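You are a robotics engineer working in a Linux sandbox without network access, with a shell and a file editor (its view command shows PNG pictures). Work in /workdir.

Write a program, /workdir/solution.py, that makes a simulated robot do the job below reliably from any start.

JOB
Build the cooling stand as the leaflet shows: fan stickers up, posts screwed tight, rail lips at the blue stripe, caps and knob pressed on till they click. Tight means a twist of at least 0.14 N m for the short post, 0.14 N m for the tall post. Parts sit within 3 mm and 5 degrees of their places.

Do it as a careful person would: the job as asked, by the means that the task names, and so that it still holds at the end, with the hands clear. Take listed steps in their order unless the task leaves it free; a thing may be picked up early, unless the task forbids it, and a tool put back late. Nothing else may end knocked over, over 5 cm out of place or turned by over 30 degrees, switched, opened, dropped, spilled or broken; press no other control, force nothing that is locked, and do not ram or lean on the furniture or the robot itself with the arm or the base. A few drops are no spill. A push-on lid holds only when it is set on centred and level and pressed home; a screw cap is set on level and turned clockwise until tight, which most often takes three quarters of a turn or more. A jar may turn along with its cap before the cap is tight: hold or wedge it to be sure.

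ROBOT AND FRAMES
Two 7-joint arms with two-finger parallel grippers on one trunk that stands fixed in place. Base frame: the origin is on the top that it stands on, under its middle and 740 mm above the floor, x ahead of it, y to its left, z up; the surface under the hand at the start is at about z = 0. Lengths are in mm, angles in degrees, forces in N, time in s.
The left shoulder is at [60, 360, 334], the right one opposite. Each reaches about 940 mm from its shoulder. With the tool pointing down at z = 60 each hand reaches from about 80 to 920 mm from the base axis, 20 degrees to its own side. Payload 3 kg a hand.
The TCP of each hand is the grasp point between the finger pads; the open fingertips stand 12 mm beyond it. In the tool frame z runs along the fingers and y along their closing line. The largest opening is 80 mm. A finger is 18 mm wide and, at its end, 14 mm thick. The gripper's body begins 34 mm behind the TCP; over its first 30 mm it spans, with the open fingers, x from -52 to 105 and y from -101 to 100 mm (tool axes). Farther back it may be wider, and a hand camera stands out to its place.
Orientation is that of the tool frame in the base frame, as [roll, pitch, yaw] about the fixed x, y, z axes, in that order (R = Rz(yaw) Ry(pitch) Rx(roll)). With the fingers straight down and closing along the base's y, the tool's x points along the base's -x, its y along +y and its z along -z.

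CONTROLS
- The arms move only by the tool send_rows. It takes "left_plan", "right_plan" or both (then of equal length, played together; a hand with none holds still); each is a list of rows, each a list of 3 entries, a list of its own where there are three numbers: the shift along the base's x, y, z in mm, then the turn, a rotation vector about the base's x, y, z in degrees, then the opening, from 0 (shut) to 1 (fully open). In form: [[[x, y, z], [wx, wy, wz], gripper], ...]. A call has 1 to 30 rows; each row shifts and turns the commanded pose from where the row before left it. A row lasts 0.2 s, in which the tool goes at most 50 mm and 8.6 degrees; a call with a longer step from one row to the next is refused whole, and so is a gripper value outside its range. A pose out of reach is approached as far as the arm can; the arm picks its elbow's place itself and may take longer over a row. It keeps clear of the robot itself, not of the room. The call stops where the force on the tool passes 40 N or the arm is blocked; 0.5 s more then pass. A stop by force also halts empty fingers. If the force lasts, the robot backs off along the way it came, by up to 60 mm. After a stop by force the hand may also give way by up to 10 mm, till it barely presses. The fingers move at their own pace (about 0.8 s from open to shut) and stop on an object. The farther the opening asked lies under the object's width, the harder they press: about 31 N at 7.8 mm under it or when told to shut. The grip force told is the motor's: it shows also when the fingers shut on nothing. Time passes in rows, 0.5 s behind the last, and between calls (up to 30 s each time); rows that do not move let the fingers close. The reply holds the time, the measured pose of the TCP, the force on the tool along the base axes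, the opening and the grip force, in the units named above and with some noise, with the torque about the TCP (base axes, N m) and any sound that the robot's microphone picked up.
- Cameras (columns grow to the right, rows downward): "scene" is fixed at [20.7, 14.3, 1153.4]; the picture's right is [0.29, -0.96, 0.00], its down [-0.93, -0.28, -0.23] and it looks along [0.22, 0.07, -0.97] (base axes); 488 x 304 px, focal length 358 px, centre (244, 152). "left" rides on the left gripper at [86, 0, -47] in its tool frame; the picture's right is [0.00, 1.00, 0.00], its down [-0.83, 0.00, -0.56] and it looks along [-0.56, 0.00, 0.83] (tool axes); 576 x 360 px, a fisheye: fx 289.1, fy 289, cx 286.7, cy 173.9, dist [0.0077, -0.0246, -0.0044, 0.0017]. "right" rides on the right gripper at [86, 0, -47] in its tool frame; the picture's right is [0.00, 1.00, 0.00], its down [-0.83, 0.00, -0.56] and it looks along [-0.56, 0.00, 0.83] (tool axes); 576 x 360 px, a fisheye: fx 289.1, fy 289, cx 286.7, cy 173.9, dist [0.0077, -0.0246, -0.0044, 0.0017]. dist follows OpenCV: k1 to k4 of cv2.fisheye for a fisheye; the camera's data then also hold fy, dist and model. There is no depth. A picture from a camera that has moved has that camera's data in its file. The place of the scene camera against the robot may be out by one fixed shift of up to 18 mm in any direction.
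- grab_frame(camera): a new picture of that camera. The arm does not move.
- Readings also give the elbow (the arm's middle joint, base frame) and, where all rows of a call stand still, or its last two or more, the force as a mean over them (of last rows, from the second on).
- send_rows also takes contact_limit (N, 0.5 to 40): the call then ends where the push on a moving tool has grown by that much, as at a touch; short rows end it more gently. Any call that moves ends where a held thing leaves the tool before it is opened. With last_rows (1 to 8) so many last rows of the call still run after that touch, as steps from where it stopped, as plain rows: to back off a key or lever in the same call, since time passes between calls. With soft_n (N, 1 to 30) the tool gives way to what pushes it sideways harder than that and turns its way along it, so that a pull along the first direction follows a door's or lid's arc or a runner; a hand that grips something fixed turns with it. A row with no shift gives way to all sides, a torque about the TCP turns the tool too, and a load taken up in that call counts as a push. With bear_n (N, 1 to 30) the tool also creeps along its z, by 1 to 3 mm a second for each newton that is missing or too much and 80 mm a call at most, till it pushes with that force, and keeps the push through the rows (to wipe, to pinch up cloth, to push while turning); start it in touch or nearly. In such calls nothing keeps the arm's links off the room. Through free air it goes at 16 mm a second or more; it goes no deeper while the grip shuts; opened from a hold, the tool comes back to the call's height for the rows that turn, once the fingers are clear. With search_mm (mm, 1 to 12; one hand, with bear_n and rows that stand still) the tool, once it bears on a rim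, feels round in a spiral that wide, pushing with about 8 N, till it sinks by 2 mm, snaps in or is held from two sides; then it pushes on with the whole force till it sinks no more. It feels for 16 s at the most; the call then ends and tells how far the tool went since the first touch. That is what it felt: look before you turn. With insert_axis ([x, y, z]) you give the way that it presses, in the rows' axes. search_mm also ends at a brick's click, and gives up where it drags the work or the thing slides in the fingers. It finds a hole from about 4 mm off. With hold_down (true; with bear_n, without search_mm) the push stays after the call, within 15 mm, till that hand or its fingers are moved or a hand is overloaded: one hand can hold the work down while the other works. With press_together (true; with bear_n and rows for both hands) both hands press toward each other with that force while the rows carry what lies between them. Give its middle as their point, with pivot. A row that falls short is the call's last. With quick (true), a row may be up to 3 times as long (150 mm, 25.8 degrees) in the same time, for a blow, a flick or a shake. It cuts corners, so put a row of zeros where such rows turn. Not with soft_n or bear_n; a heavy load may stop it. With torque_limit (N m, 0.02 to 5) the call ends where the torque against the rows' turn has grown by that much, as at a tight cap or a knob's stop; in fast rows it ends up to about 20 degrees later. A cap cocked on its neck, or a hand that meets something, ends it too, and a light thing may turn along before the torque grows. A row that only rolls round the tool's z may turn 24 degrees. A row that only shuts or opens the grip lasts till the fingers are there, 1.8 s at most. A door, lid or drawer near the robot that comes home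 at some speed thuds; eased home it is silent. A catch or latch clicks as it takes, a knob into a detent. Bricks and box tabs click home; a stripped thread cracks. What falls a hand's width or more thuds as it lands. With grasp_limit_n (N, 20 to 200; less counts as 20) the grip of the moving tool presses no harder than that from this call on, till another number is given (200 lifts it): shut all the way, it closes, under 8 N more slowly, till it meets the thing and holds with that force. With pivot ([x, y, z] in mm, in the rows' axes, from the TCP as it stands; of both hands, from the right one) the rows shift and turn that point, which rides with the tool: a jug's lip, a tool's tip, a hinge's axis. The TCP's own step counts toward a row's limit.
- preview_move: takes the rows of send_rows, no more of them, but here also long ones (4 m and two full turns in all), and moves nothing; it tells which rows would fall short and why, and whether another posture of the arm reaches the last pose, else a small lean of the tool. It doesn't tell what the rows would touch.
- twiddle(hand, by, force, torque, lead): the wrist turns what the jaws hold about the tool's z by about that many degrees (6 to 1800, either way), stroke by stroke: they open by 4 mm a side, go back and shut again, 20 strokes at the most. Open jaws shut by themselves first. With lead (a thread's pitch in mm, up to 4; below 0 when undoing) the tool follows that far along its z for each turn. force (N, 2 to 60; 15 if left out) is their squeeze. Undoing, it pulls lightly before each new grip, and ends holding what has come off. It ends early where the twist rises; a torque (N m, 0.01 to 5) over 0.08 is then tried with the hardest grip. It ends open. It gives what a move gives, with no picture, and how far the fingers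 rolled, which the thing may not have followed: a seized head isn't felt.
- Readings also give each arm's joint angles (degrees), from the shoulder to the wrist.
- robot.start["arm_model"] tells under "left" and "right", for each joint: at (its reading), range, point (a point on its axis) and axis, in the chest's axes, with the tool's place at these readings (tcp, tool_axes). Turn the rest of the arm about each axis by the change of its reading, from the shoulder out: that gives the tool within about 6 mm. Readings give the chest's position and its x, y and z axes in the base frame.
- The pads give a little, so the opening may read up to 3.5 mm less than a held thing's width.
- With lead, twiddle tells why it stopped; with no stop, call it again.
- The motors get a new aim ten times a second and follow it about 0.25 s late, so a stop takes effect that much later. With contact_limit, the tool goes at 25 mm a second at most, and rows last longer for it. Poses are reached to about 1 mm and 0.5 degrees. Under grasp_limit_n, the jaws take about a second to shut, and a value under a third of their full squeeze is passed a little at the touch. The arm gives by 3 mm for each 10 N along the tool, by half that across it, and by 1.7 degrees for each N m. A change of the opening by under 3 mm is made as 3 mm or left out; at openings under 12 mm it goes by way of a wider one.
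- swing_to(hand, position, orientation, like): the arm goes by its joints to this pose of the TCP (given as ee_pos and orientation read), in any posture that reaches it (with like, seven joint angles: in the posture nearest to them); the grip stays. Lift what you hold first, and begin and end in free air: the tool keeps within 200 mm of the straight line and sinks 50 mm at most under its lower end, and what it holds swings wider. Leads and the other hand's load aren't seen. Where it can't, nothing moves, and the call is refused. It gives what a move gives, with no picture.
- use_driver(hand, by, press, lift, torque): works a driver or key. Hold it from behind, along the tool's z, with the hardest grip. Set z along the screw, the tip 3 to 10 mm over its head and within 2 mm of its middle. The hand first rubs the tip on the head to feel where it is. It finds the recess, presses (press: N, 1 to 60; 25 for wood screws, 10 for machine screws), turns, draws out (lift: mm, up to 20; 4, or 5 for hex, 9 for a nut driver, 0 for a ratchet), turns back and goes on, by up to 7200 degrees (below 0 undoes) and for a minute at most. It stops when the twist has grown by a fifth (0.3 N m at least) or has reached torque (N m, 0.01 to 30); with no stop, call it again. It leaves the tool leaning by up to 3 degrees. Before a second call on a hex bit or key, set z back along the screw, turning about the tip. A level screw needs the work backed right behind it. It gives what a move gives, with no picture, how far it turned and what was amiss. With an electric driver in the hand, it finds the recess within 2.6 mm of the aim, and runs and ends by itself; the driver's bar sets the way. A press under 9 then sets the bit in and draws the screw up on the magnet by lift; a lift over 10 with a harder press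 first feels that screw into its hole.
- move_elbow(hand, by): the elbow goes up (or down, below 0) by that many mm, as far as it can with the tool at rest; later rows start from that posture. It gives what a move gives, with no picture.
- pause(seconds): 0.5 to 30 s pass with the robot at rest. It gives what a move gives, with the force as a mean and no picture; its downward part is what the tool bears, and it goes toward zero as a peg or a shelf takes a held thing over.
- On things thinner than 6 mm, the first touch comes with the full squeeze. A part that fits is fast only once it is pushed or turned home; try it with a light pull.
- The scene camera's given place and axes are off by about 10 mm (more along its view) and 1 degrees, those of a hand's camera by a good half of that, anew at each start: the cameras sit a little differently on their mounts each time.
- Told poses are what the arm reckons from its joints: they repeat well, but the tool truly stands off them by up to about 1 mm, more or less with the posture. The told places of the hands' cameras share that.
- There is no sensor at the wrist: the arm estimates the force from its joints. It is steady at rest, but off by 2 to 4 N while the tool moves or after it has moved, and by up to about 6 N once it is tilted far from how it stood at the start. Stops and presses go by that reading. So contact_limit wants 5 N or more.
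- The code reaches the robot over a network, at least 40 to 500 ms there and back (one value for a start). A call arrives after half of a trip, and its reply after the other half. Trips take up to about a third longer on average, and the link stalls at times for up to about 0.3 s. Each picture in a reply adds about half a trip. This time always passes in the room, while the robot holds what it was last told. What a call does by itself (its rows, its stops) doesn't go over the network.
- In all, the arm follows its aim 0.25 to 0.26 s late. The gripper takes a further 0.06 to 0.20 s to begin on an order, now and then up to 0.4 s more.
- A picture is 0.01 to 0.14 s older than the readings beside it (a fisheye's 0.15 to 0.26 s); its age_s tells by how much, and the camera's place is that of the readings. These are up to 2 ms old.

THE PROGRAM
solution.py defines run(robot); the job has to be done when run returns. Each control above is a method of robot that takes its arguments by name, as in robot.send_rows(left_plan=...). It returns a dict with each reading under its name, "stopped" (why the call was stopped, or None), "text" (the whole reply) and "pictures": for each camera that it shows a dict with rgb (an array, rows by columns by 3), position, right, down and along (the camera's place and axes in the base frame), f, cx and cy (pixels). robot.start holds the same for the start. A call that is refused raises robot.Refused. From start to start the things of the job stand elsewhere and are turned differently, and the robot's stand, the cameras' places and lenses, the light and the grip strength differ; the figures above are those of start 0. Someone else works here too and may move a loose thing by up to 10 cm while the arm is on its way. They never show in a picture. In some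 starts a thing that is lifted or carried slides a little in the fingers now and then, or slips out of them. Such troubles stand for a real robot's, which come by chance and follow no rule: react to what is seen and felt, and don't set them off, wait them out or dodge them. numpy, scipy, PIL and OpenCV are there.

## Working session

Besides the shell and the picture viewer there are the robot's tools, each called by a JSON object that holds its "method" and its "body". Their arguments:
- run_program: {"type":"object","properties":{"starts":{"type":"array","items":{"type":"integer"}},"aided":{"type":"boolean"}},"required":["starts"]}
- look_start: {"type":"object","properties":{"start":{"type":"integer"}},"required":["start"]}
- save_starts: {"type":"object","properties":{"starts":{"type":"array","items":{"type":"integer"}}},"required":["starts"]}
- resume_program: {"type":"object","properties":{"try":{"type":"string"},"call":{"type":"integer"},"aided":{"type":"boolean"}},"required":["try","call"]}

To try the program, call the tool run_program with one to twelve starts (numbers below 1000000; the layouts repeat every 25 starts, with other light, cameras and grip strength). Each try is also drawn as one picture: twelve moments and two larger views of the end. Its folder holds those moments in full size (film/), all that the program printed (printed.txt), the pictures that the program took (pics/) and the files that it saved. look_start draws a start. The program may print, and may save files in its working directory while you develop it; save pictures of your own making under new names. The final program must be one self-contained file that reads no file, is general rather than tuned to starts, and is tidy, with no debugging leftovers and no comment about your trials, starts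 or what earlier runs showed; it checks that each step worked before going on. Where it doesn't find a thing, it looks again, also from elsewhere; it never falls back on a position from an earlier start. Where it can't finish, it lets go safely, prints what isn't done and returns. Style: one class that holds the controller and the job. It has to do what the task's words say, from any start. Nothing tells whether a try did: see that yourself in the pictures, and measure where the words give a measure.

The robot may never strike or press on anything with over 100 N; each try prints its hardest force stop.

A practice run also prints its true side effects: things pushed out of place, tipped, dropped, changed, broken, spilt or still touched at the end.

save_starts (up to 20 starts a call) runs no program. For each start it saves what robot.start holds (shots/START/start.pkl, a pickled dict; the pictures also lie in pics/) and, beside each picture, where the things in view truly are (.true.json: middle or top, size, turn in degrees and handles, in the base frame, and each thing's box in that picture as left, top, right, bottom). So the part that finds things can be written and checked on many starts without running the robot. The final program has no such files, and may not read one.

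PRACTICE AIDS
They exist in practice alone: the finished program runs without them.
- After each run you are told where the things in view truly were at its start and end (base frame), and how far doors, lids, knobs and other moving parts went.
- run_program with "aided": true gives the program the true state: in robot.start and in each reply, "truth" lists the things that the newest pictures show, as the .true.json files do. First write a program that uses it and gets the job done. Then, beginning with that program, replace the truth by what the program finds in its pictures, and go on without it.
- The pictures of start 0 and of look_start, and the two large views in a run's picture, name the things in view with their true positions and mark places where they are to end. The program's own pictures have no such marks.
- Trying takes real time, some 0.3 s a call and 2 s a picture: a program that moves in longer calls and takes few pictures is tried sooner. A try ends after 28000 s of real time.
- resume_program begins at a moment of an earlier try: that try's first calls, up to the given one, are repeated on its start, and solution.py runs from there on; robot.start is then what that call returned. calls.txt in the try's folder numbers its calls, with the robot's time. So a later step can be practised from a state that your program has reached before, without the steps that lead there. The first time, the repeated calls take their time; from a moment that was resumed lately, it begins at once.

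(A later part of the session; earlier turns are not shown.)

{"method": "run_program", "body": {"starts": [1,13,14,22,17,9]}}

```text
start 1: the program ran to its end; ended at 1062 s after 582 calls; force stops 0; side effects: none; picture: runs/026_start1/film.png
truly, at the start (base frame, mm): cooler plate middle [256.0, 40.0, 27.0], turned 173.0 degrees; small fan middle [158.0, 265.0, 8.0], turned 60.0 degrees; fan guard middle [360.0, 270.0, 16.0], turned -90.0 degrees; small fan middle [278.0, 383.0, 8.0], turned -47.0 degrees; fan guard middle [358.0, 368.0, 16.0], turned -88.0 degrees; fan guard middle [360.0, 440.0, 16.0], turned -90.0 degrees; lipped rail middle [528.0, 346.0, 14.0], turned -112.0 degrees; plain rail middle [440.0, -275.0, 7.0], turned -90.0 degrees; pin cap middle [290.0, -216.0, 7.0], turned -32.0 degrees; pin cap middle [325.0, -433.0, 7.0], turned 15.0 degrees; short post middle [354.0, -201.0, 13.0], turned -90.0 degrees; short post middle [291.0, -150.0, 26.0], turned -76.0 degrees; tall post middle [357.0, -330.0, 13.0], turned 177.0 degrees; tall post middle [226.0, -411.0, 13.0], turned -11.0 degrees; speed knob middle [365.0, -113.0, 8.0], turned -103.0 degrees; leaflet middle [582.0, -36.0, 133.0], turned -91.0 degrees
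truly, at the end (base frame, mm): cooler plate middle [256.0, 41.0, 27.0], turned 174.0 degrees; small fan middle [181.0, 49.0, 32.0], turned 174.0 degrees; fan guard middle [331.0, 32.0, 43.0], turned -96.0 degrees; small fan middle [331.0, 32.0, 32.0], turned -97.0 degrees; fan guard middle [358.0, 368.0, 16.0], turned -88.0 degrees; small fan middle [257.0, 41.0, 32.0], turned 174.0 degrees; fan guard middle [360.0, 440.0, 16.0], turned -90.0 degrees; lipped rail middle [528.0, 346.0, 14.0], turned -112.0 degrees; plain rail middle [440.0, -275.0, 7.0], turned -90.0 degrees; pin cap middle [70.0, -91.0, 7.0], turned -118.0 degrees; pin cap middle [290.0, -216.0, 7.0], turned -32.0 degrees; pin cap middle [183.0, -221.0, 7.0], turned -14.0 degrees; pin cap middle [221.0, -193.0, 7.0], turned 92.0 degrees; pin cap middle [145.0, -267.0, 7.0], turned 37.0 degrees; pin cap middle [325.0, -433.0, 7.0], turned 15.0 degrees; short post middle [354.0, -201.0, 13.0], turned -90.0 degrees

start 13: the program ran to its end; ended at 1355 s after 584 calls; force stops 0; side effects: none; picture: runs/026_start13/film.png
truly, at the start (base frame, mm): cooler plate middle [303.0, 49.0, 27.0], turned -91.0 degrees; small fan middle [249.0, 273.0, 8.0], turned -82.0 degrees; fan guard middle [360.0, 267.0, 16.0], turned -92.0 degrees; small fan middle [254.0, 366.0, 8.0], turned -96.0 degrees; fan guard middle [358.0, 370.0, 16.0], turned -89.0 degrees; small fan middle [241.0, 485.0, 8.0], turned -71.0 degrees; fan guard middle [360.0, 440.0, 16.0], turned -90.0 degrees; lipped rail middle [454.0, 378.0, 14.0], turned -89.0 degrees; plain rail middle [575.0, -243.0, 7.0], turned -67.0 degrees; pin cap middle [314.0, -144.0, 7.0], turned -2.0 degrees; pin cap middle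 [352.0, -178.0, 7.0], turned -154.0 degrees; short post middle [208.0, -176.0, 26.0], turned -82.0 degrees; short post middle [449.0, -255.0, 13.0], turned 62.0 degrees; tall post middle [395.0, -359.0, 13.0], turned 101.0 degrees; tall post middle [313.0, -423.0, 13.0], turned -74.0 degrees; speed knob middle [288.0, -207.0, 8.0], turned 177.0 degrees
truly, at the end (base frame, mm): cooler plate middle [302.0, 48.0, 27.0], turned -91.0 degrees; small fan middle [304.0, 124.0, 32.0], turned -91.0 degrees; fan guard middle [360.0, 267.0, 16.0], turned -92.0 degrees; small fan middle [303.0, 49.0, 32.0], turned 89.0 degrees; fan guard middle [358.0, 370.0, 16.0], turned -89.0 degrees; small fan middle [241.0, 485.0, 8.0], turned -71.0 degrees; fan guard middle [360.0, 440.0, 16.0], turned -90.0 degrees; lipped rail middle [454.0, 378.0, 14.0], turned -89.0 degrees; plain rail middle [575.0, -243.0, 7.0], turned -67.0 degrees; pin cap middle [255.0, -155.0, 7.0], turned 178.0 degrees; pin cap middle [132.0, -120.0, 7.0], turned -146.0 degrees; pin cap middle [324.0, -370.0, 7.0], turned -14.0 degrees; pin cap middle [397.0, -263.0, 7.0], turned -94.0 degrees; pin cap middle [72.0, -232.0, 7.0], turned -38.0 degrees; pin cap middle [245.0, -414.0, 7.0], turned 24.0 degrees; short post middle [441.0, -142.0, 26.0], turned -94.0 degrees
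solution.py:1268: UserWarning: Gimbal lock detected. Setting third angle to zero since it is not possible to uniquely determine all angles.
  self.follow(hand, track[0])

start 14: the program ran to its end; ended at 697 s after 348 calls; force stops 0; side effects: none; picture: runs/026_start14/film.png
truly, at the start (base frame, mm): cooler plate middle [299.0, 180.0, 27.0], turned 91.0 degrees; small fan middle [259.0, 408.0, 8.0], turned -59.0 degrees; fan guard middle [360.0, 370.0, 16.0], turned -90.0 degrees; small fan middle [156.0, 462.0, 8.0], turned 2.0 degrees; fan guard middle [360.0, 460.0, 16.0], turned -85.0 degrees; small fan middle [145.0, 605.0, 8.0], turned -156.0 degrees; fan guard middle [360.0, 540.0, 16.0], turned -90.0 degrees; lipped rail middle [460.0, 490.0, 14.0], turned 72.0 degrees; plain rail middle [491.0, -199.0, 7.0], turned -79.0 degrees; pin cap middle [277.0, -83.0, 7.0], turned 98.0 degrees; pin cap middle [312.0, -100.0, 7.0], turned -64.0 degrees; pin cap middle [287.0, -340.0, 7.0], turned -133.0 degrees; short post middle [381.0, -127.0, 13.0], turned 106.0 degrees; short post middle [339.0, -206.0, 13.0], turned -151.0 degrees; tall post middle [456.0, -286.0, 13.0], turned 149.0 degrees; tall post middle [372.0, -301.0, 13.0], turned 98.0 degrees
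truly, at the end (base frame, mm): cooler plate middle [299.0, 180.0, 27.0], turned 91.0 degrees; small fan middle [300.0, 104.0, 32.0], turned 91.0 degrees; fan guard middle [360.0, 370.0, 16.0], turned -90.0 degrees; small fan middle [156.0, 462.0, 8.0], turned 2.0 degrees; fan guard middle [360.0, 460.0, 16.0], turned -85.0 degrees; small fan middle [145.0, 605.0, 8.0], turned -156.0 degrees; fan guard middle [360.0, 540.0, 16.0], turned -90.0 degrees; lipped rail middle [240.0, 190.0, 38.0], turned 48.0 degrees; plain rail middle [373.0, 82.0, 31.0], turned -128.0 degrees; pin cap middle [277.0, -83.0, 7.0], turned 98.0 degrees; pin cap middle [312.0, -100.0, 7.0], turned -64.0 degrees; pin cap middle [152.0, -139.0, 7.0], turned -126.0 degrees; pin cap middle [179.0, -109.0, 7.0], turned 86.0 degrees; pin cap middle [162.0, -222.0, 7.0], turned -56.0 degrees; pin cap middle [289.0, -340.0, 7.0], turned -134.0 degrees; short post middle [381.0, -127.0, 13.0], turned 106.0 degrees

start 22: the program ran to its end; ended at 1766 s after 912 calls; force stops 0; side effects: none; picture: runs/026_start22/film.png
truly, at the start (base frame, mm): cooler plate middle [294.0, 94.0, 27.0], turned -96.0 degrees; small fan middle [205.0, 312.0, 8.0], turned 128.0 degrees; fan guard middle [360.0, 320.0, 16.0], turned -90.0 degrees; small fan middle [294.0, 342.0, 8.0], turned -91.0 degrees; fan guard middle [360.0, 405.0, 16.0], turned -90.0 degrees; small fan middle [289.0, 483.0, 8.0], turned 9.0 degrees; fan guard middle [363.0, 479.0, 16.0], turned -87.0 degrees; lipped rail middle [426.0, 417.0, 14.0], turned -89.0 degrees; plain rail middle [450.0, -240.0, 7.0], turned -86.0 degrees; pin cap middle [254.0, -93.0, 7.0], turned -143.0 degrees; pin cap middle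 [284.0, -145.0, 7.0], turned -172.0 degrees; pin cap middle [281.0, -208.0, 7.0], turned 20.0 degrees; pin cap middle [258.0, -259.0, 7.0], turned -90.0 degrees; short post middle [375.0, -116.0, 13.0], turned 175.0 degrees; short post middle [357.0, -177.0, 13.0], turned 112.0 degrees; tall post middle [342.0, -261.0, 13.0], turned -50.0 degrees
truly, at the end (base frame, mm):

start 17: the program ran to its end; ended at 1737 s after 905 calls; force stops 0; side effects: none; picture: runs/026_start17/film.png
truly, at the start (base frame, mm): cooler plate middle [237.0, 0.0, 27.0], turned 15.0 degrees; small fan middle [137.0, 203.0, 8.0], turned 3.0 degrees; fan guard middle [360.0, 170.0, 16.0], turned -90.0 degrees; small fan middle [213.0, 199.0, 8.0], turned -110.0 degrees; fan guard middle [363.0, 274.0, 16.0], turned -89.0 degrees; small fan middle [169.0, 293.0, 8.0], turned -31.0 degrees; fan guard middle [360.0, 340.0, 16.0], turned -90.0 degrees; lipped rail middle [436.0, 253.0, 14.0], turned -90.0 degrees; plain rail middle [568.0, -373.0, 7.0], turned 162.0 degrees; pin cap middle [331.0, -169.0, 7.0], turned -168.0 degrees; pin cap middle [381.0, -306.0, 7.0], turned 88.0 degrees; pin cap middle [335.0, -416.0, 7.0], turned -86.0 degrees; pin cap middle [339.0, -355.0, 7.0], turned -7.0 degrees; short post middle [273.0, -199.0, 13.0], turned 179.0 degrees; short post middle [332.0, -248.0, 26.0], turned -121.0 degrees; tall post middle [375.0, -445.0, 13.0], turned -86.0 degrees
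truly, at the end (base frame, mm): cooler plate middle [237.0, 0.0, 27.0], turned 14.0 degrees; small fan middle [165.0, -18.0, 32.0], turned 105.0 degrees; fan guard middle [164.0, -18.0, 43.0], turned -165.0 degrees; small fan middle [238.0, 0.0, 32.0], turned -165.0 degrees; fan guard middle [238.0, 0.0, 43.0], turned -76.0 degrees; small fan middle [169.0, 293.0, 8.0], turned -31.0 degrees; fan guard middle [360.0, 340.0, 16.0], turned -90.0 degrees; lipped rail middle [436.0, 253.0, 14.0], turned -90.0 degrees; plain rail middle [568.0, -373.0, 7.0], turned 162.0 degrees; pin cap middle [150.0, -42.0, 54.0], turned 105.0 degrees; pin cap middle [171.0, -299.0, 7.0], turned 13.0 degrees; pin cap middle [417.0, -297.0, 6.0], turned 135.0 degrees; pin cap middle [210.0, -20.0, 30.0], turned 118.0 degrees; pin cap middle [179.0, 6.0, 54.0], turned -8.0 degrees; short post middle [273.0, -199.0, 13.0], turned 179.0 degrees; short post middle [332.0, -248.0, 26.0], turned -121.0 degrees

start 9: the program ran to its end; ended at 906 s after 480 calls; force stops 0; side effects: none; picture: runs/026_start9/film.png
truly, at the start (base frame, mm): cooler plate middle [272.0, 38.0, 27.0], turned 7.0 degrees; small fan middle [218.0, 193.0, 8.0], turned -86.0 degrees; fan guard middle [360.0, 270.0, 16.0], turned -90.0 degrees; small fan middle [283.0, 276.0, 8.0], turned -125.0 degrees; fan guard middle [361.0, 367.0, 16.0], turned -91.0 degrees; small fan middle [286.0, 417.0, 8.0], turned 68.0 degrees; fan guard middle [360.0, 440.0, 16.0], turned -90.0 degrees; lipped rail middle [422.0, 381.0, 14.0], turned -93.0 degrees; plain rail middle [556.0, -230.0, 7.0], turned -170.0 degrees; pin cap middle [343.0, -130.0, 7.0], turned -3.0 degrees; pin cap middle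 [379.0, -179.0, 7.0], turned 107.0 degrees; pin cap middle [307.0, -223.0, 7.0], turned 88.0 degrees; pin cap middle [304.0, -297.0, 7.0], turned 2.0 degrees; short post middle [231.0, -112.0, 26.0], turned -108.0 degrees; short post middle [362.0, -254.0, 13.0], turned -123.0 degrees; tall post middle [468.0, -322.0, 13.0], turned 142.0 degrees
truly, at the end (base frame, mm): cooler plate middle [272.0, 39.0, 27.0], turned 7.0 degrees; small fan middle [197.0, 30.0, 32.0], turned -83.0 degrees; fan guard middle [197.0, 30.0, 43.0], turned -84.0 degrees; small fan middle [272.0, 39.0, 32.0], turned -173.0 degrees; fan guard middle [272.0, 39.0, 43.0], turned -83.0 degrees; small fan middle [286.0, 417.0, 8.0], turned 68.0 degrees; fan guard middle [360.0, 440.0, 16.0], turned -90.0 degrees; lipped rail middle [422.0, 381.0, 14.0], turned -93.0 degrees; plain rail middle [556.0, -230.0, 7.0], turned -170.0 degrees; pin cap middle [179.0, 8.0, 54.0], turned -12.0 degrees; pin cap middle [202.0, 167.0, 6.0], turned -62.0 degrees; pin cap middle [215.0, 52.0, 54.0], turned 74.0 degrees; pin cap middle [176.0, -271.0, 7.0], turned 83.0 degrees; pin cap middle [254.0, 17.0, 54.0], turned 9.0 degrees; pin cap middle [149.0, -281.0, 6.0], turned -148.0 degrees; short post middle [231.0, -112.0, 26.0], turned -108.0 degrees
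solution.py:1268: UserWarning: Gimbal lock detected. Setting third angle to zero since it is not possible to uniquely determine all angles.
  self.follow(hand, track[0])
```

```bash
cd /workdir; for n in 1 13 14 22 17 9; do echo == $n; grep -E "^(MODE|DROP|RESULT|MOVE|ONWARD|TROUBLE|SEEK|SURVEY|END)" runs/026_start$n/debug.log | cut -c1-170 | head -60; done
```

```text
== 1
SURVEY #63 plate [256.3  39.9] 173.2 19 parts, leaflet True
MODE 1 [(0, 'table'), (1, 'plate'), (2, 'edge'), (3, 'plate'), (12, 'table')]
DROP fan table tilt 90 v36 [278. 384.  67.]
SEEK 1 #101 v19-23 11s fan [278. 384.  67.] [270] (3.2, [272.0, 383.0, 8.0]) []
SEEK 2 #119 v24-28 13s fan [272. 383.   8.] [40] (3.1, [272.0, 383.0, 8.0]) [('fan', [272, 383, 8], 'up')]
MOVE #119 fan at [272. 383.   8.] r cost 10 tilts (0, 0) seat [-75.   0.  24.]
RESULT fan table done 72 calls
DROP fan plate tilt 0 v73 [300.  43. 112.]
SEEK 3 #184 v33-37 13s fan [300.  43. 112.] [270] (2.5, [301.0, 42.0, 54.0]) []
SEEK 4 #200 v38-42 13s fan [301.  42.  54.] [40] (2.5, [301.0, 42.0, 55.0]) [('fan', [301, 42, 54], [-0.32, -0.0, 0.95])]
MOVE #200 fan at [301.  42.  54.] r cost 7 tilts (30, 30) table [410. 180.   0.]
TROUBLE #214 v43 the fan is not between the fingers
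SEEK 5 #232 v44-48 13s fan [302.  42.  54.] (40, 270) (2.5, [302.0, 42.0, 54.0]) [('fan', [302, 42, 54], [0.0, 0.32, 0.95])]
MOVE #232 fan at [302.  42.  54.] r cost 8 tilts (-32, -32) table [426. 171.   0.]
SEEK 6 #272 v51-55 12s fan [426. 170.   8.] (40, 270) (3.1, [426.0, 171.0, 8.0]) [('fan', [426, 171, 8], 'up')]
MOVE #272 fan at [426. 171.   8.] r cost 10 tilts (0, 0) seat [ 0.  0. 24.]
RESULT fan plate done 129 calls
MOVE #297 fan at [158. 264.   8.] r cost 3 tilts (-30, -30) table [290. 180.   0.]
SEEK 7 #336 v61-65 13s fan [290. 180.   8.] (40, 270) (3.2, [290.0, 181.0, 7.0]) [('fan', [290, 180, 7], 'up')]
MOVE #336 fan at [290. 180.   7.] r cost 7 tilts (0, 0) seat [75.  0. 24.]
RESULT fan edge done 62 calls
DROP guard plate tilt 0 v64 [208.  52.  91.]
SEEK 8 #388 v70-74 13s guard [208.  52.  91.] [270] (2.4, [208.0, 41.0, 49.0]) []
SEEK 9 #404 v75-79 21s guard [208.  40.  49.] [40] (2.3, [209.0, 40.0, 49.0]) [('guard', [209, 40, 49], [-0.3, 0.15, 0.94])]
MOVE #404 guard at [209.  40.  49.] l cost 5 tilts (0, 0) seat [-75.   0.  39.]
RESULT guard plate done 60 calls
DROP knob table tilt 100 v45 [ 364. -112.   68.]
SEEK 10 #460 v84-88 10s knob [ 364. -112.   68.] [270] (2.4, [332.0, -116.0, 9.0]) []
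SEEK 11 #477 v89-93 11s knob [ 333. -116.   10.] [40] (2.3, [333.0, -115.0, 10.0]) [('knob', [333, -116, 10], [0.96, -0.29, 0.0])]
MOVE #477 knob at [ 333. -116.   10.] l cost 3 tilts (0, 0) table [ 358. -120.   10.]
SEEK 12 #514 v96-100 9s knob [ 350. -120.   10.] (40, 270) (2.4, [351.0, -122.0, 10.0]) [('knob', [351, -122, 10], [0.38, -0.92, 0.0])]
MOVE #514 knob at [ 351. -122.   10.] l cost 13 tilts (-25, 48) table [ 349. -118.    3.]
SEEK 13 #552 v103-107 12s knob [ 348. -116.    8.] (40, 270) (2.2, [350.0, -117.0, 8.0]) [('knob', [350, -117, 7], 'up')]
MOVE #552 knob at [ 350. -117.    7.] r cost 8 tilts (0, 0) seat [128.    0.   25.5]
RESULT knob table done 138 calls
END 1061.3 983s real 232s cpu 582 calls left: ['guard', 'guard', 'cap', 'cap', 'cap', 'cap', 'cap', 'cap', 'short post', 'short post', 'tall post', 'tall post', 'lipped r
== 13
SURVEY #63 plate [302.4  49. ] -91.3 19 parts, leaflet True
MODE 13 [(0, 'table'), (1, 'edge'), (12, 'plate'), (13, 'table'), (15, 'plate')]
DROP fan table tilt 75 v2 [248. 272.  69.]
SEEK 1 #92 v19-22 10s fan [248. 272.  69.] [270] (3.3, [249.0, 272.0, 7.0]) []
SEEK 2 #109 v23-26 10s fan [249. 272.   8.] [40] (3.2, [249.0, 272.0, 8.0]) [('fan', [249, 272, 7], 'up')]
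MOVE #109 fan at [249. 272.   7.] r cost 7 tilts (0, 0) seat [-75.   0.  24.]
RESULT fan table done 57 calls
DROP fan edge tilt 0 v96 [394.  -8.  94.]
SEEK 3 #165 v31-35 13s fan [394.  -8.  94.] [270] (3.2, [387.0, -5.0, 32.0]) []
SEEK 4 #181 v36-40 13s fan [387.  -5.  31.] [40] (3.1, [387.0, -5.0, 32.0]) [('fan', [388, -5, 31], 'up')]
MOVE #181 fan at [388.  -5.  31.] r cost 12 tilts (0, 0) seat [ 0.  0. 24.]
RESULT fan edge done 55 calls
DROP knob plate tilt 0 v67 [322.  99.  93.]
SEEK 5 #238 v45-49 21s knob [322.  99.  93.] [270] (1.4, [327.0, 104.0, 51.0]) []
SEEK 6 #254 v50-54 18s knob [324. 104.  51.] [40] (1.0, [327.0, 104.0, 52.0]) []
SURVEY #283 plate [302.4  49. ] -91.3 []
SEEK 8 #299 v63-67 22s knob [324. 104.  55.] [270] (1.6, [326.0, 105.0, 50.0]) []
SEEK 9 #315 v68-72 22s knob [325. 104.  50.] [40] (1.6, [326.0, 105.0, 51.0]) [('knob', [325, 104, 50], 'up')]
MOVE #315 knob at [325. 104.  50.] r cost 8 tilts (0, 0) seat [128.    0.   25.5]
RESULT knob plate done 118 calls
DROP short post table tilt 90 v7 [ 306. -323.  129.]
SEEK 10 #376 v77-81 10s short post [ 306. -323.  129.] [270] (2.0, [424.0, -248.0, 12.0]) []
SEEK 11 #392 v82-86 8s short post [ 424. -248.   13.] [40] (2.3, [424.0, -248.0, 13.0]) [('short post', [424, -248, 13], [-1.0, 0.04, 0.0])]
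MOVE #392 short post at [ 424. -248.   13.] l cost 3 tilts (0, 0) table [ 453. -128.   13.]
SEEK 12 #427 v89-93 12s short post [ 442. -146.   13.] (40, 270) (2.5, [443.0, -147.0, 12.0]) [('short post', [443, -147, 12], [-0.81, 0.58, 0.0])]
MOVE #427 short post at [ 443. -147.   12.] l cost 5 tilts (50, -40) table [ 440. -142.    0.]
SEEK 13 #465 v96-100 13s short post [ 440. -142.   21.] (40, 270) (2.3, [441.0, -142.0, 21.0]) [('short post', [441, -142, 21], 'up')]
MOVE #465 short post at [ 441. -142.   21.] r cost 2 tilts (0, 0) seat [-128.  -72.   24.]
TROUBLE #465 v100 (ready)
RESULT short post table ready 105 calls
DROP tall post plate tilt 0 v77 [318. -55. 139.]
SEEK 14 #494 v102-106 22s tall post [318. -55. 139.] [270] (1.4, [54.0, 79.0, 76.0]) []
SEEK 15 #513 v107-109 13s tall post [53. 78. 77.] [40] (1.0, [11.0, 24.0, 70.0]) []
SURVEY #546 plate [302.2  48.5] -91.3 [('tall post', [455, -542, 13], [-1.0, 0.0, 0.0])]
MOVE #546 tall post at [ 312. -419.   13.] r cost 9 tilts (-32, 58) table [ 376. -392.    0.]
SEEK 17 #584 v120-124 11s tall post [ 376. -392.   33.] (40, 270) (2.2, [378.0, -391.0, 32.0]) [('tall post', [378, -391, 32], 'up')]
MOVE #584 tall post at [ 378. -391.   32.] r cost 7 tilts (0, 0) seat [-128.   72.   24.]
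TROUBLE #584 v124 (ready)
RESULT tall post plate ready 106 calls
END 1353.7 1241s real 359s cpu 584 calls left: ['fan', 'guard', 'guard', 'guard', 'cap', 'cap', 'cap', 'cap', 'cap', 'cap', 'short post', 'short post', 'tall post', 'tall
== 14
SURVEY #63 plate [299.1 179.9] 90.7 19 parts, leaflet True
MODE 14 [(0, 0), (17, 'table'), (18, 'table'), (17, 'plate'), (18, 'plate')]
MOVE #63 fan at [258. 408.   8.] l cost 21 tilts (0, 0) seat [-75.   0.  24.]
TROUBLE #78 v18 the fan slipped out of the left hand
SEEK 1 #98 v19-22 10s fan [259. 408.  68.] [270] (3.3, [262.0, 410.0, 7.0]) []
SEEK 2 #117 v23-27 12s fan [262. 410.   7.] [40] (3.3, [262.0, 410.0, 8.0]) [('fan', [262, 410, 7], 'up')]
MOVE #117 fan at [262. 410.   7.] l cost 20 tilts (0, 0) seat [-75.   0.  24.]
DROP lipped rail table tilt 90 v44 [460. 490.  67.]
SEEK 3 #171 v32-36 13s lipped rail [460. 490.  67.] [270] (2.4, [462.0, 486.0, 7.0]) []
SEEK 4 #187 v37-41 13s lipped rail [463. 487.   7.] [40] (2.4, [462.0, 487.0, 7.0]) [('lipped rail', [462, 487, 7], 'up')]
MOVE #187 lipped rail at [462. 487.   7.] l cost 5 tilts (0, 0) seat [  0. -72.  66.]
TROUBLE #187 v41 (ready)
RESULT lipped rail table ready 32 calls
DROP plain rail table tilt 100 v14 [ 226. -265.  132.]
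SEEK 5 #221 v43-46 11s plain rail [ 226. -265.  132.] [270] (2.8, [252.0, -255.0, 7.0]) []
SEEK 6 #238 v47-51 13s plain rail [ 252. -255.    7.] [40] (2.9, [252.0, -255.0, 7.0]) [('plain rail', [252, -255, 7], 'up')]
MOVE #238 plain rail at [ 252. -255.    7.] r cost 12 tilts (0, 0) seat [ 0. 72. 90.]
TROUBLE #238 v51 (ready)
RESULT plain rail table ready 35 calls
DROP lipped rail plate tilt 0 v97 [262. 165. 100.]
SEEK 7 #272 v53-57 13s lipped rail [262. 165. 100.] [270] (2.2, [239.0, 190.0, 31.0]) []
SEEK 8 #296 v58-62 10s lipped rail [239. 191.  31.] [40] (2.4, [239.0, 190.0, 31.0]) [('lipped rail', [239, 191, 31], 'up')]
MOVE #296 lipped rail at [239. 191.  31.] r cost 7 tilts (0, 0) seat [  0. -72.  66.]
TROUBLE #296 v62 (ready)
RESULT lipped rail plate ready 43 calls
DROP plain rail plate tilt 0 v108 [308. 106. 115.]
SEEK 9 #332 v64-68 14s plain rail [308. 106. 115.] [270] (2.9, [373.0, 82.0, 31.0]) []
SEEK 10 #348 v69-73 13s plain rail [373.  82.  31.] [40] (2.8, [372.0, 81.0, 31.0]) [('plain rail', [373, 81, 31], 'up')]
MOVE #348 plain rail at [373.  81.  31.] r cost 6 tilts (0, 0) seat [ 0. 72. 90.]
TROUBLE #348 v73 (ready)
RESULT plain rail plate ready 32 calls
END 696.5 683s real 183s cpu 348 calls left: ['fan', 'fan', 'guard', 'guard', 'guard', 'cap', 'cap', 'cap', 'cap', 'cap', 'cap', 'knob', 'short post', 'short post', 'tall
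== 22
SURVEY #62 plate [294.4  94.2] -95.5 19 parts, leaflet True
MODE 22 [(0, 0), (1, 0), (17, 'plate'), (18, 'edge'), (17, 'table'), (15, 'table')]
MOVE #62 fan at [294. 342.   8.] r cost 8 tilts (0, 0) seat [-75.   0.  24.]
MOVE #90 fan at [289. 483.   8.] l cost 16 tilts (0, 0) seat [ 0.  0. 24.]
DROP lipped rail plate tilt 0 v31 [284. 155. 103.]
SEEK 1 #149 v25-29 13s lipped rail [284. 155. 103.] [270] (2.1, [267.0, 147.0, 49.0]) []
SEEK 2 #165 v30-34 11s lipped rail [268. 146.  49.] [40] (2.1, [268.0, 146.0, 49.0]) [('lipped rail', [267, 146, 49], [-0.1, -0.29, -0.95])]
MOVE #165 lipped rail at [267. 146.  49.] l cost 15 tilts (0, 0) table [517. 388.  24.]
SEEK 3 #207 v37-41 13s lipped rail [515. 390.  21.] (40, 270) (2.2, [515.0, 389.0, 12.0]) [('lipped rail', [515, 389, 13], [-0.0, -0.59, -0.81])]
MOVE #207 guard at [360. 405.  16.] l cost 14 tilts (0, 0) table [290. 510.   0.]
SEEK 4 #249 v44-48 13s guard [290. 510.   4.] (40, 270) (3.3, [290.0, 511.0, 4.0]) [('guard', [290, 511, 4], 'up')]
MOVE #249 guard at [360. 320.  16.] r cost 2 tilts (0, 0) table [290. 300.   0.]
SEEK 5 #289 v51-55 11s guard [290. 300.   4.] (40, 270) (3.4, [290.0, 300.0, 4.0]) [('guard', [291, 300, 4], 'up')]
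MOVE #289 guard at [363. 478.  16.] l cost 7 tilts (0, 0) table [440. 120.   0.]
SEEK 6 #335 v58-62 13s guard [440. 120.   4.] (40, 270) (3.3, [440.0, 120.0, 4.0]) [('guard', [440, 119, 4], 'up')]
TROUBLE #335 v62 the lipped rail cannot be taken
SEEK 7 #354 v63-67 12s lipped rail [515. 389.  13.] (40, 270) (2.2, [515.0, 389.0, 13.0]) [('lipped rail', [515, 389, 13], [0.0, -0.59, -0.81])]
TROUBLE #354 v67 the lipped rail cannot be taken
SEEK 8 #372 v68-72 12s lipped rail [515. 389.  13.] (40, 270) (2.2, [515.0, 389.0, 12.0]) [('lipped rail', [515, 389, 13], [-0.0, -0.58, -0.81])]
TROUBLE #372 v72 the lipped rail cannot be taken
SEEK 9 #390 v73-77 13s lipped rail [515. 389.  13.] (40, 270) (2.2, [515.0, 389.0, 12.0]) [('lipped rail', [515, 389, 13], [0.0, -0.59, -0.81])]
TROUBLE #390 v77 the lipped rail cannot be taken
SEEK 10 #408 v78-82 13s lipped rail [515. 389.  13.] (40, 270) (2.3, [515.0, 389.0, 12.0]) [('lipped rail', [515, 389, 13], [-0.0, -0.59, -0.81])]
TROUBLE #408 v82 the lipped rail cannot be taken
SEEK 11 #426 v83-87 10s lipped rail [515. 389.  13.] (40, 270) (2.2, [514.0, 389.0, 12.0]) [('lipped rail', [515, 389, 13], [0.0, -0.58, -0.81])]
TROUBLE #426 v87 the lipped rail cannot be taken
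SEEK 12 #444 v88-92 11s lipped rail [515. 389.  13.] (40, 270) (2.2, [515.0, 389.0, 13.0]) [('lipped rail', [515, 389, 13], [-0.0, -0.59, -0.81])]
RESULT lipped rail plate FAILED 311 calls
DROP plain rail edge tilt 0 v74 [386. -61. 102.]
SEEK 13 #477 v94-98 9s plain rail [386. -61. 102.] [270] (2.6, [422.0, -49.0, 24.0]) []
SEEK 14 #496 v99-103 10s plain rail [422. -49.  23.] [40] (2.7, [423.0, -49.0, 23.0]) [('plain rail', [422, -49, 23], [0.1, 0.12, 0.99])]
MOVE #496 plain rail at [422. -49.  23.] r cost 8 tilts (15, 15) table [ 470. -330.    0.]
SEEK 15 #538 v106-110 11s plain rail [ 470. -330.    7.] (40, 270) (3.1, [470.0, -331.0, 7.0]) [('plain rail', [470, -331, 7], 'up')]
MOVE #538 plain rail at [ 470. -331.    7.] r cost 3 tilts (0, 0) seat [ 0. 72. 90.]
TROUBLE #538 v110 (ready)
RESULT plain rail edge ready 77 calls
TROUBLE #538 v110 the lipped rail cannot be taken
SEEK 16 #561 v111-115 13s lipped rail [515. 389.  13.] (40, 270) (2.3, [514.0, 389.0, 12.0]) [('lipped rail', [515, 389, 12], [0.0, -0.58, -0.81])]
TROUBLE #561 v115 the lipped rail cannot be taken
SEEK 17 #578 v116-120 12s lipped rail [515. 389.  12.] (40, 270) (2.2, [515.0, 389.0, 13.0]) [('lipped rail', [515, 389, 13], [-0.0, -0.59, -0.81])]
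TROUBLE #578 v120 the lipped rail cannot be taken
SEEK 18 #596 v121-125 13s lipped rail [515. 389.  13.] (40, 270) (2.2, [515.0, 389.0, 13.0]) [('lipped rail', [515, 389, 13], [0.0, -0.58, -0.81])]
TROUBLE #596 v125 the lipped rail cannot be taken
SEEK 19 #614 v126-130 12s lipped rail [515. 389.  13.] (40, 270) (2.3, [515.0, 389.0, 13.0]) [('lipped rail', [515, 389, 13], [0.0, -0.58, -0.81])]
TROUBLE #614 v130 the lipped rail cannot be taken
SEEK 20 #632 v131-135 11s lipped rail [515. 389.  13.] (40, 270) (2.2, [515.0, 389.0, 12.0]) [('lipped rail', [515, 389, 13], [-0.0, -0.59, -0.81])]
TROUBLE #632 v135 the lipped rail cannot be taken
SEEK 21 #650 v136-140 12s lipped rail [515. 389.  13.] (40, 270) (2.2, [514.0, 389.0, 13.0]) [('lipped rail', [515, 389, 13], [-0.0, -0.59, -0.81])]
TROUBLE #650 v140 the lipped rail cannot be taken
SEEK 22 #668 v141-145 11s lipped rail [515. 389.  13.] (40, 270) (2.2, [515.0, 389.0, 12.0]) [('lipped rail', [515, 389, 13], [0.0, -0.59, -0.81])]
TROUBLE #668 v145 the lipped rail cannot be taken
SEEK 23 #686 v146-150 11s lipped rail [515. 389.  13.] (40, 270) (2.2, [515.0, 389.0, 13.0]) [('lipped rail', [515, 389, 13], [-0.0, -0.58, -0.81])]
TROUBLE #686 v150 the lipped rail cannot be taken
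SEEK 24 #704 v151-155 10s lipped rail [515. 389.  13.] (40, 270) (2.2, [515.0, 389.0, 13.0]) [('lipped rail', [515, 389, 13], [-0.0, -0.58, -0.81])]
TROUBLE #704 v155 the lipped rail cannot be taken
SEEK 25 #722 v156-160 11s lipped rail [515. 389.  13.] (40, 270) (2.2, [515.0, 389.0, 13.0]) [('lipped rail', [515, 389, 13], [-0.0, -0.59, -0.81])]
TROUBLE #722 v160 the lipped rail cannot be taken
SEEK 26 #740 v161-165 11s lipped rail [515. 389.  13.] (40, 270) (2.2, [515.0, 389.0, 12.0]) [('lipped rail', [515, 389, 12], [-0.0, -0.58, -0.81])]
RESULT lipped rail table FAILED 202 calls
DROP tall post table tilt 75 v43 [ 256. -375.  139.]
== 17
SURVEY #62 plate [238.   -0.9] 14.6 19 parts, leaflet True
MODE 17 [(0, 0), (1, 0), (3, 0), (4, 0), (6, 'plate'), (7, 'table'), (8, 'seat'), (9, 'edge')]
MOVE #62 fan at [139. 202.   8.] r cost 15 tilts (0, 0) seat [-75.   0.  24.]
MOVE #89 fan at [214. 198.   8.] r cost 8 tilts (0, 0) seat [ 0.  0. 24.]
MOVE #114 guard at [361. 170.  16.] l cost 6 tilts (0, 0) seat [-75.   0.  39.]
MOVE #141 guard at [364. 274.  16.] r cost 4 tilts (0, 0) seat [ 0.  0. 39.]
DROP cap plate tilt 0 v114 [203. -36. 109.]
SEEK 1 #203 v31-35 11s cap [203. -36. 109.] [270] (2.0, [204.0, -28.0, 30.0]) []
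SEEK 2 #219 v36-40 20s cap [204. -28.  30.] [40] (1.8, [204.0, -28.0, 31.0]) [('cap', [204, -29, 31], 'up')]
MOVE #219 cap at [204. -29.  31.] l cost 14 tilts (0, 0) seat [-95. -20.  47.]
RESULT cap plate done 58 calls
DROP cap table tilt 75 v49 [ 381. -308.   66.]
SEEK 3 #281 v45-49 12s cap [ 381. -308.   66.] [270] (2.4, [418.0, -299.0, 7.0]) []
SEEK 4 #310 v50-54 13s cap [ 418. -299.    7.] [40] (2.4, [418.0, -297.0, 6.0]) [('cap', [418, -297, 6], [1.0, -0.08, 0.0])]
MOVE #310 cap at [ 340. -355.    7.] l cost 10 tilts (0, 0) seat [-55.  20.  47.]
RESULT cap table done 83 calls
DROP cap seat tilt 0 v10 [221. -23. 100.]
SEEK 5 #380 v59-63 22s cap [221. -23. 100.] [270] (1.4, [209.0, -21.0, 30.0]) []
SEEK 6 #400 v64-68 22s cap [210. -20.  30.] [40] (1.4, [210.0, -20.0, 30.0]) [('cap', [210, -20, 30], [0.99, -0.16, 0.0])]
TROUBLE #400 v68 the cap cannot be taken
SEEK 7 #421 v69-71 8s cap [ 172. -300.    7.] (40, 270) (2.4, [172.0, -299.0, 7.0]) [('cap', [172, -299, 6], 'up')]
TROUBLE #421 v71 the cap cannot be taken
SEEK 8 #440 v72-76 13s cap [ 192. -521.    7.] (40, 270) (2.1, [190.0, -522.0, 6.0]) [('cap', [190, -522, 6], 'up')]
TROUBLE #440 v76 the cap cannot be taken
SEEK 9 #469 v77-81 11s cap [ 418. -297.    6.] (40, 270) (2.4, [418.0, -297.0, 6.0]) [('cap', [418, -298, 6], [0.99, -0.16, 0.0])]
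TROUBLE #469 v81 the cap cannot be taken
SEEK 10 #490 v82-86 18s cap [210. -20.  30.] (40, 270) (1.3, [210.0, -20.0, 29.0]) [('cap', [210, -20, 30], [0.46, -0.89, 0.0])]
TROUBLE #490 v86 the cap cannot be taken
SEEK 11 #510 v87-89 6s cap [ 172. -299.    6.] (40, 270) (2.4, [172.0, -299.0, 6.0]) [('cap', [172, -299, 6], 'up')]
TROUBLE #510 v89 the cap cannot be taken
SEEK 12 #529 v90-94 11s cap [ 190. -522.    6.] (40, 270) (2.1, [191.0, -522.0, 6.0]) [('cap', [191, -521, 6], 'up')]
TROUBLE #529 v94 the cap cannot be taken
SEEK 13 #557 v95-99 13s cap [ 418. -298.    6.] (40, 270) (2.4, [418.0, -297.0, 6.0]) [('cap', [418, -297, 6], [-0.68, -0.74, 0.0])]
TROUBLE #557 v99 the cap cannot be taken
SEEK 14 #578 v100-104 21s cap [210. -20.  30.] (40, 270) (1.3, [210.0, -21.0, 30.0]) [('cap', [210, -20, 30], [0.68, -0.74, 0.0])]
TROUBLE #578 v104 the cap cannot be taken
SEEK 15 #599 v105-107 8s cap [ 172. -299.    6.] (40, 270) (2.4, [171.0, -299.0, 6.0]) [('cap', [172, -299, 6], 'up')]
TROUBLE #599 v107 the cap cannot be taken
SEEK 16 #618 v108-112 12s cap [ 191. -521.    6.] (40, 270) (2.1, [191.0, -522.0, 6.0]) [('cap', [191, -521, 6], 'up')]
RESULT cap seat FAILED 254 calls
DROP cap edge tilt 0 v107 [139.  84.  97.]
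SEEK 17 #657 v114-118 12s cap [139.  84.  97.] [270] (2.7, [205.0, 207.0, 6.0]) []
SEEK 18 #679 v119-123 11s cap [204. 207.   6.] [40] (2.6, [204.0, 207.0, 6.0]) [('cap', [204, 207, 6], [0.9, -0.44, 0.0])]
TROUBLE #679 v123 the cap cannot be taken
SEEK 19 #707 v124-128 12s cap [ 418. -297.    6.] (40, 270) (2.3, [418.0, -298.0, 6.0]) [('cap', [418, -298, 6], [-0.68, -0.74, 0.0])]
TROUBLE #707 v128 the cap cannot be taken
SEEK 20 #728 v129-133 18s cap [210. -20.  30.] (40, 270) (1.3, [210.0, -20.0, 30.0]) [('cap', [210, -20, 30], [0.98, -0.18, 0.0])]
TROUBLE #728 v133 the cap cannot be taken
SEEK 21 #748 v134-136 7s cap [ 172. -299.    6.] (40, 270) (2.4, [171.0, -299.0, 7.0]) [('cap', [171, -299, 6], 'up')]
TROUBLE #748 v136 the cap cannot be taken
SEEK 22 #767 v137-141 12s cap [204. 207.   6.] (40, 270) (2.6, [205.0, 207.0, 6.0]) [('cap', [204, 207, 6], [0.89, -0.46, 0.0])]
TROUBLE #767 v141 the cap cannot be taken
SEEK 23 #795 v142-146 12s cap [ 418. -298.    6.] (40, 270) (2.4, [418.0, -297.0, 6.0]) [('cap', [418, -298, 6], [0.77, -0.63, 0.0])]
TROUBLE #795 v146 the cap cannot be taken
SEEK 24 #816 v147-151 19s cap [210. -20.  30.] (40, 270) (1.3, [210.0, -20.0, 30.0]) [('cap', [210, -20, 30], [0.98, -0.18, 0.0])]
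TROUBLE #816 v151 the cap cannot be taken
SEEK 25 #837 v152-154 8s cap [ 171. -299.    6.] (40, 270) (2.4, [172.0, -299.0, 6.0]) [('cap', [172, -299, 6], 'up')]
TROUBLE #837 v154 the cap cannot be taken
SEEK 26 #856 v155-159 12s cap [204. 207.   6.] (40, 270) (2.6, [204.0, 207.0, 6.0]) [('cap', [204, 207, 6], [0.99, 0.16, 0.0])]
TROUBLE #856 v159 the cap cannot be taken
== 9
SURVEY #64 plate [271.6  37.9] 6.7 19 parts, leaflet True
MODE 9 [(0, 0), (1, 0), (3, 0), (4, 0), (6, 'pin'), (7, 'plate'), (8, 'table'), (12, 'seat')]
MOVE #64 fan at [218. 193.   8.] r cost 7 tilts (0, 0) seat [-75.   0.  24.]
MOVE #89 fan at [283. 275.   8.] r cost 8 tilts (0, 0) seat [ 0.  0. 24.]
MOVE #113 guard at [360. 269.  16.] r cost 10 tilts (0, 0) seat [-75.   0.  39.]
MOVE #135 guard at [360. 367.  16.] r cost 8 tilts (0, 0) seat [ 0.  0. 39.]
TROUBLE #155 v28 the guard slipped out of the right hand
SEEK 1 #173 v29-33 12s guard [272.  38.  49.] [270] (2.5, [272.0, 37.0, 43.0]) []
SEEK 2 #189 v34-38 12s guard [272.  37.  43.] [40] (2.3, [273.0, 38.0, 43.0]) [('guard', [272, 37, 43], 'up', 'SEATED')]
DROP cap pin tilt 0 v0 [ 379. -179.   66.]
SEEK 3 #222 v40-44 13s cap [ 379. -179.   66.] [270] (2.4, [378.0, -180.0, 5.0]) []
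SEEK 4 #239 v45-49 12s cap [ 378. -179.    6.] [40] (2.4, [378.0, -179.0, 6.0]) [('cap', [378, -179, 6], 'up')]
MOVE #239 cap at [ 342. -129.    7.] l cost 8 tilts (0, 0) seat [-95. -20.  47.]
RESULT cap pin done 58 calls
DROP cap plate tilt 0 v6 [227.  80. 107.]
SEEK 5 #294 v54-58 12s cap [227.  80. 107.] [270] (2.4, [201.0, 168.0, 6.0]) []
SEEK 6 #312 v59-63 10s cap [201. 168.   6.] [40] (2.6, [201.0, 167.0, 6.0]) [('cap', [201, 168, 6], [0.7, 0.71, -0.0])]
MOVE #312 cap at [ 306. -222.    7.] l cost 10 tilts (0, 0) seat [-55.  20.  47.]
RESULT cap plate done 59 calls
DROP cap table tilt 90 v22 [ 232. -204.  138.]
SEEK 7 #370 v68-72 12s cap [ 232. -204.  138.] [270] (2.5, [148.0, -281.0, 5.0]) []
SEEK 8 #385 v73-75 8s cap [ 148. -280.    6.] [40] (2.6, [148.0, -281.0, 5.0]) [('cap', [149, -280, 6], [0.88, 0.47, 0.0])]
MOVE #385 cap at [ 304. -297.    7.] l cost 9 tilts (0, 0) seat [-20. -20.  47.]
RESULT cap table done 59 calls
DROP knob seat tilt 0 v20 [400.  49. 104.]
SEEK 9 #444 v80-84 22s knob [400.  49. 104.] [270] (1.9, [398.0, 53.0, 38.0]) []
SEEK 10 #463 v85-89 18s knob [398.  54.  35.] [40] (1.6, [399.0, 53.0, 38.0]) [('knob', [399, 54, 34], 'up', 'SEATED')]
RESULT knob seat done 53 calls
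END 905.2 872s real 207s cpu 480 calls left: ['fan', 'guard', 'cap', 'cap', 'cap', 'short post', 'short post', 'tall post', 'tall post', 'lipped rail', 'plain rail']
```

```bash
cd /workdir; cat dev/exp_inject.py; cat dev/modes.txt; wc -l src/*.py
```

```text
class Dropper(Dbg):
    def build(s):
        L=pickle.load(open('/workdir/dev/layouts2.pkl','rb')); s.survey()
        n=min(L,key=lambda n:norm(L[n]['plate'][:2,3]-s.plate[:2,3])+100*norm(L[n]['plate'][:2,0]-s.plate[:2,0]))
        order=eval(open('/workdir/dev/modes.txt').read())[n]; log('MODE',n,order)
        rng=np.random.default_rng(int(abs(s.now['left_ee_pos'][0]*10+s.now['right_ee_pos'][1]*1000)))
        for i,how in order:
            seat=s.seats[i]; s.shunned=[]
            if how:
                for k in range(3):
                    if s.attempt(s.drop,seat,rng,how): break
                    s.attempt(s.back_off)
                    if s.holder(): s.attempt(s.put_down,s.holder())
                    if s.lost: break
            s.stop=i>12; s.reached=False; k0=s.robot.n
            for k in range(22):
                if not seat.done and not s.reached and not s.attempt(s.advance,seat): s.attempt(s.back_off) or s.attempt(s.back_off)
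            if how: log('RESULT',seat.kind,how,'done' if seat.done else 'ready' if s.reached else 'FAILED',s.robot.n-k0,'calls')
            if s.holder(): s.attempt(s.put_down,s.holder())
    def next_move(s,seat):
        m=super().next_move(seat)
        if s.stop and m.rest is None and not m.push if hasattr(m,'rest') else False:
            s.reached=True; raise Trouble('(ready)')
        return m
    stop=False
    def drop(s,seat,rng,how):
        s.stances={}
        takes=[t for p in s.parts if p.kind==seat.kind and not p.seated for t in s.takes(p,p.pose,[(0,0)])]
        if not takes: return
        t=min(takes,key=lambda t:t.cost); h,part=t.hand,t.part; t.track=(); t.rest=None; s.pick_up(t)
        for k in range(60):
            tilt=0; z=rng.uniform(95,125)+(30 if 'post' in part.kind else 0); speed=rng.uniform(0,25)
            if how=='plate': xy=carry(s.plate,(rng.uniform(-120,120),rng.uniform(-50,50),0))[:2]
            if how=='edge': xy=carry(s.plate,(rng.uniform(-150,150),rng.choice([-1,1])*rng.uniform(88,112),0))[:2]
            if how=='seat': xy=(s.plate@seat.pose)[:2,3]+rng.normal(0,8,2); speed=rng.uniform(0,5)
            if how=='pin': xy=(s.plate@seat.pose)[:2,3]; speed=0; z=75
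            if how=='table': xy=np.array([rng.uniform(230,400),rng.uniform(-400,400)]); tilt=rng.choice([75,90,100]); z=rng.uniform(110,140); speed=rng.uniform(0,10)
            if how=='table' and distance(s.things(),np.array([[*xy,5]]))[0]<70: continue
            yaw=rng.uniform(0,360); P=tool_frame((*xy,z),yaw,tilt)
            if 'rail' in part.kind and how=='table': P=nudged(tool_frame((*xy,z+20),yaw,0),(0,0,0),turn('z',yaw)[:,0]*rng.choice([-1,1])*rng.uniform(60,80))
            if s.visit(h,[P]): break
        a=rng.uniform(0,6.28); v=[speed*np.cos(a),speed*np.sin(a),0]; w=s.opening(h)
        s.held[h]=None; part.pose=s.pose(h)@part.grasp
        s.note(s.robot.send_rows(**{h+'_plan':[[(-2*np.array(v)).tolist(),[0,0,0],0]]+[[[0,0,0],[0,0,0],0]]}))
        s.jaws[h]=min((w+12)/80,1); s.note(s.robot.send_rows(**{h+'_plan':[[v,[0,0,0],0]]+[[v,[0,0,0],s.jaws[h]]]*3}))
        s.forget(part,[FAR]); log('DROP',part.kind,how,f'tilt {tilt} v{speed*5:.0f}',s.lost[-1].spot.round())
BUILDER=Dropper
{1:[(0,'table'),(1,'plate'),(2,'edge'),(3,'plate'),(12,'table')],
 13:[(0,'table'),(1,'edge'),(12,'plate'),(13,'table'),(15,'plate')],
 14:[(0,0),(17,'table'),(18,'table'),(17,'plate'),(18,'plate')],
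 22:[(0,0),(1,0),(17,'plate'),(18,'edge'),(17,'table'),(15,'table')],
 17:[(0,0),(1,0),(3,0),(4,0),(6,'plate'),(7,'table'),(8,'seat'),(9,'edge')],
 9:[(0,0),(1,0),(3,0),(4,0),(6,'pin'),(7,'plate'),(8,'table'),(12,'seat')]}
   274 src/a_geometry.py
   290 src/b_parts.py
   266 src/c_pictures.py
   136 src/c_recognise.py
   314 src/d_motion.py
   214 src/e_seeing.py
   215 src/f_planning.py
   251 src/g_handling.py
    77 src/h_job.py
  2037 total
```

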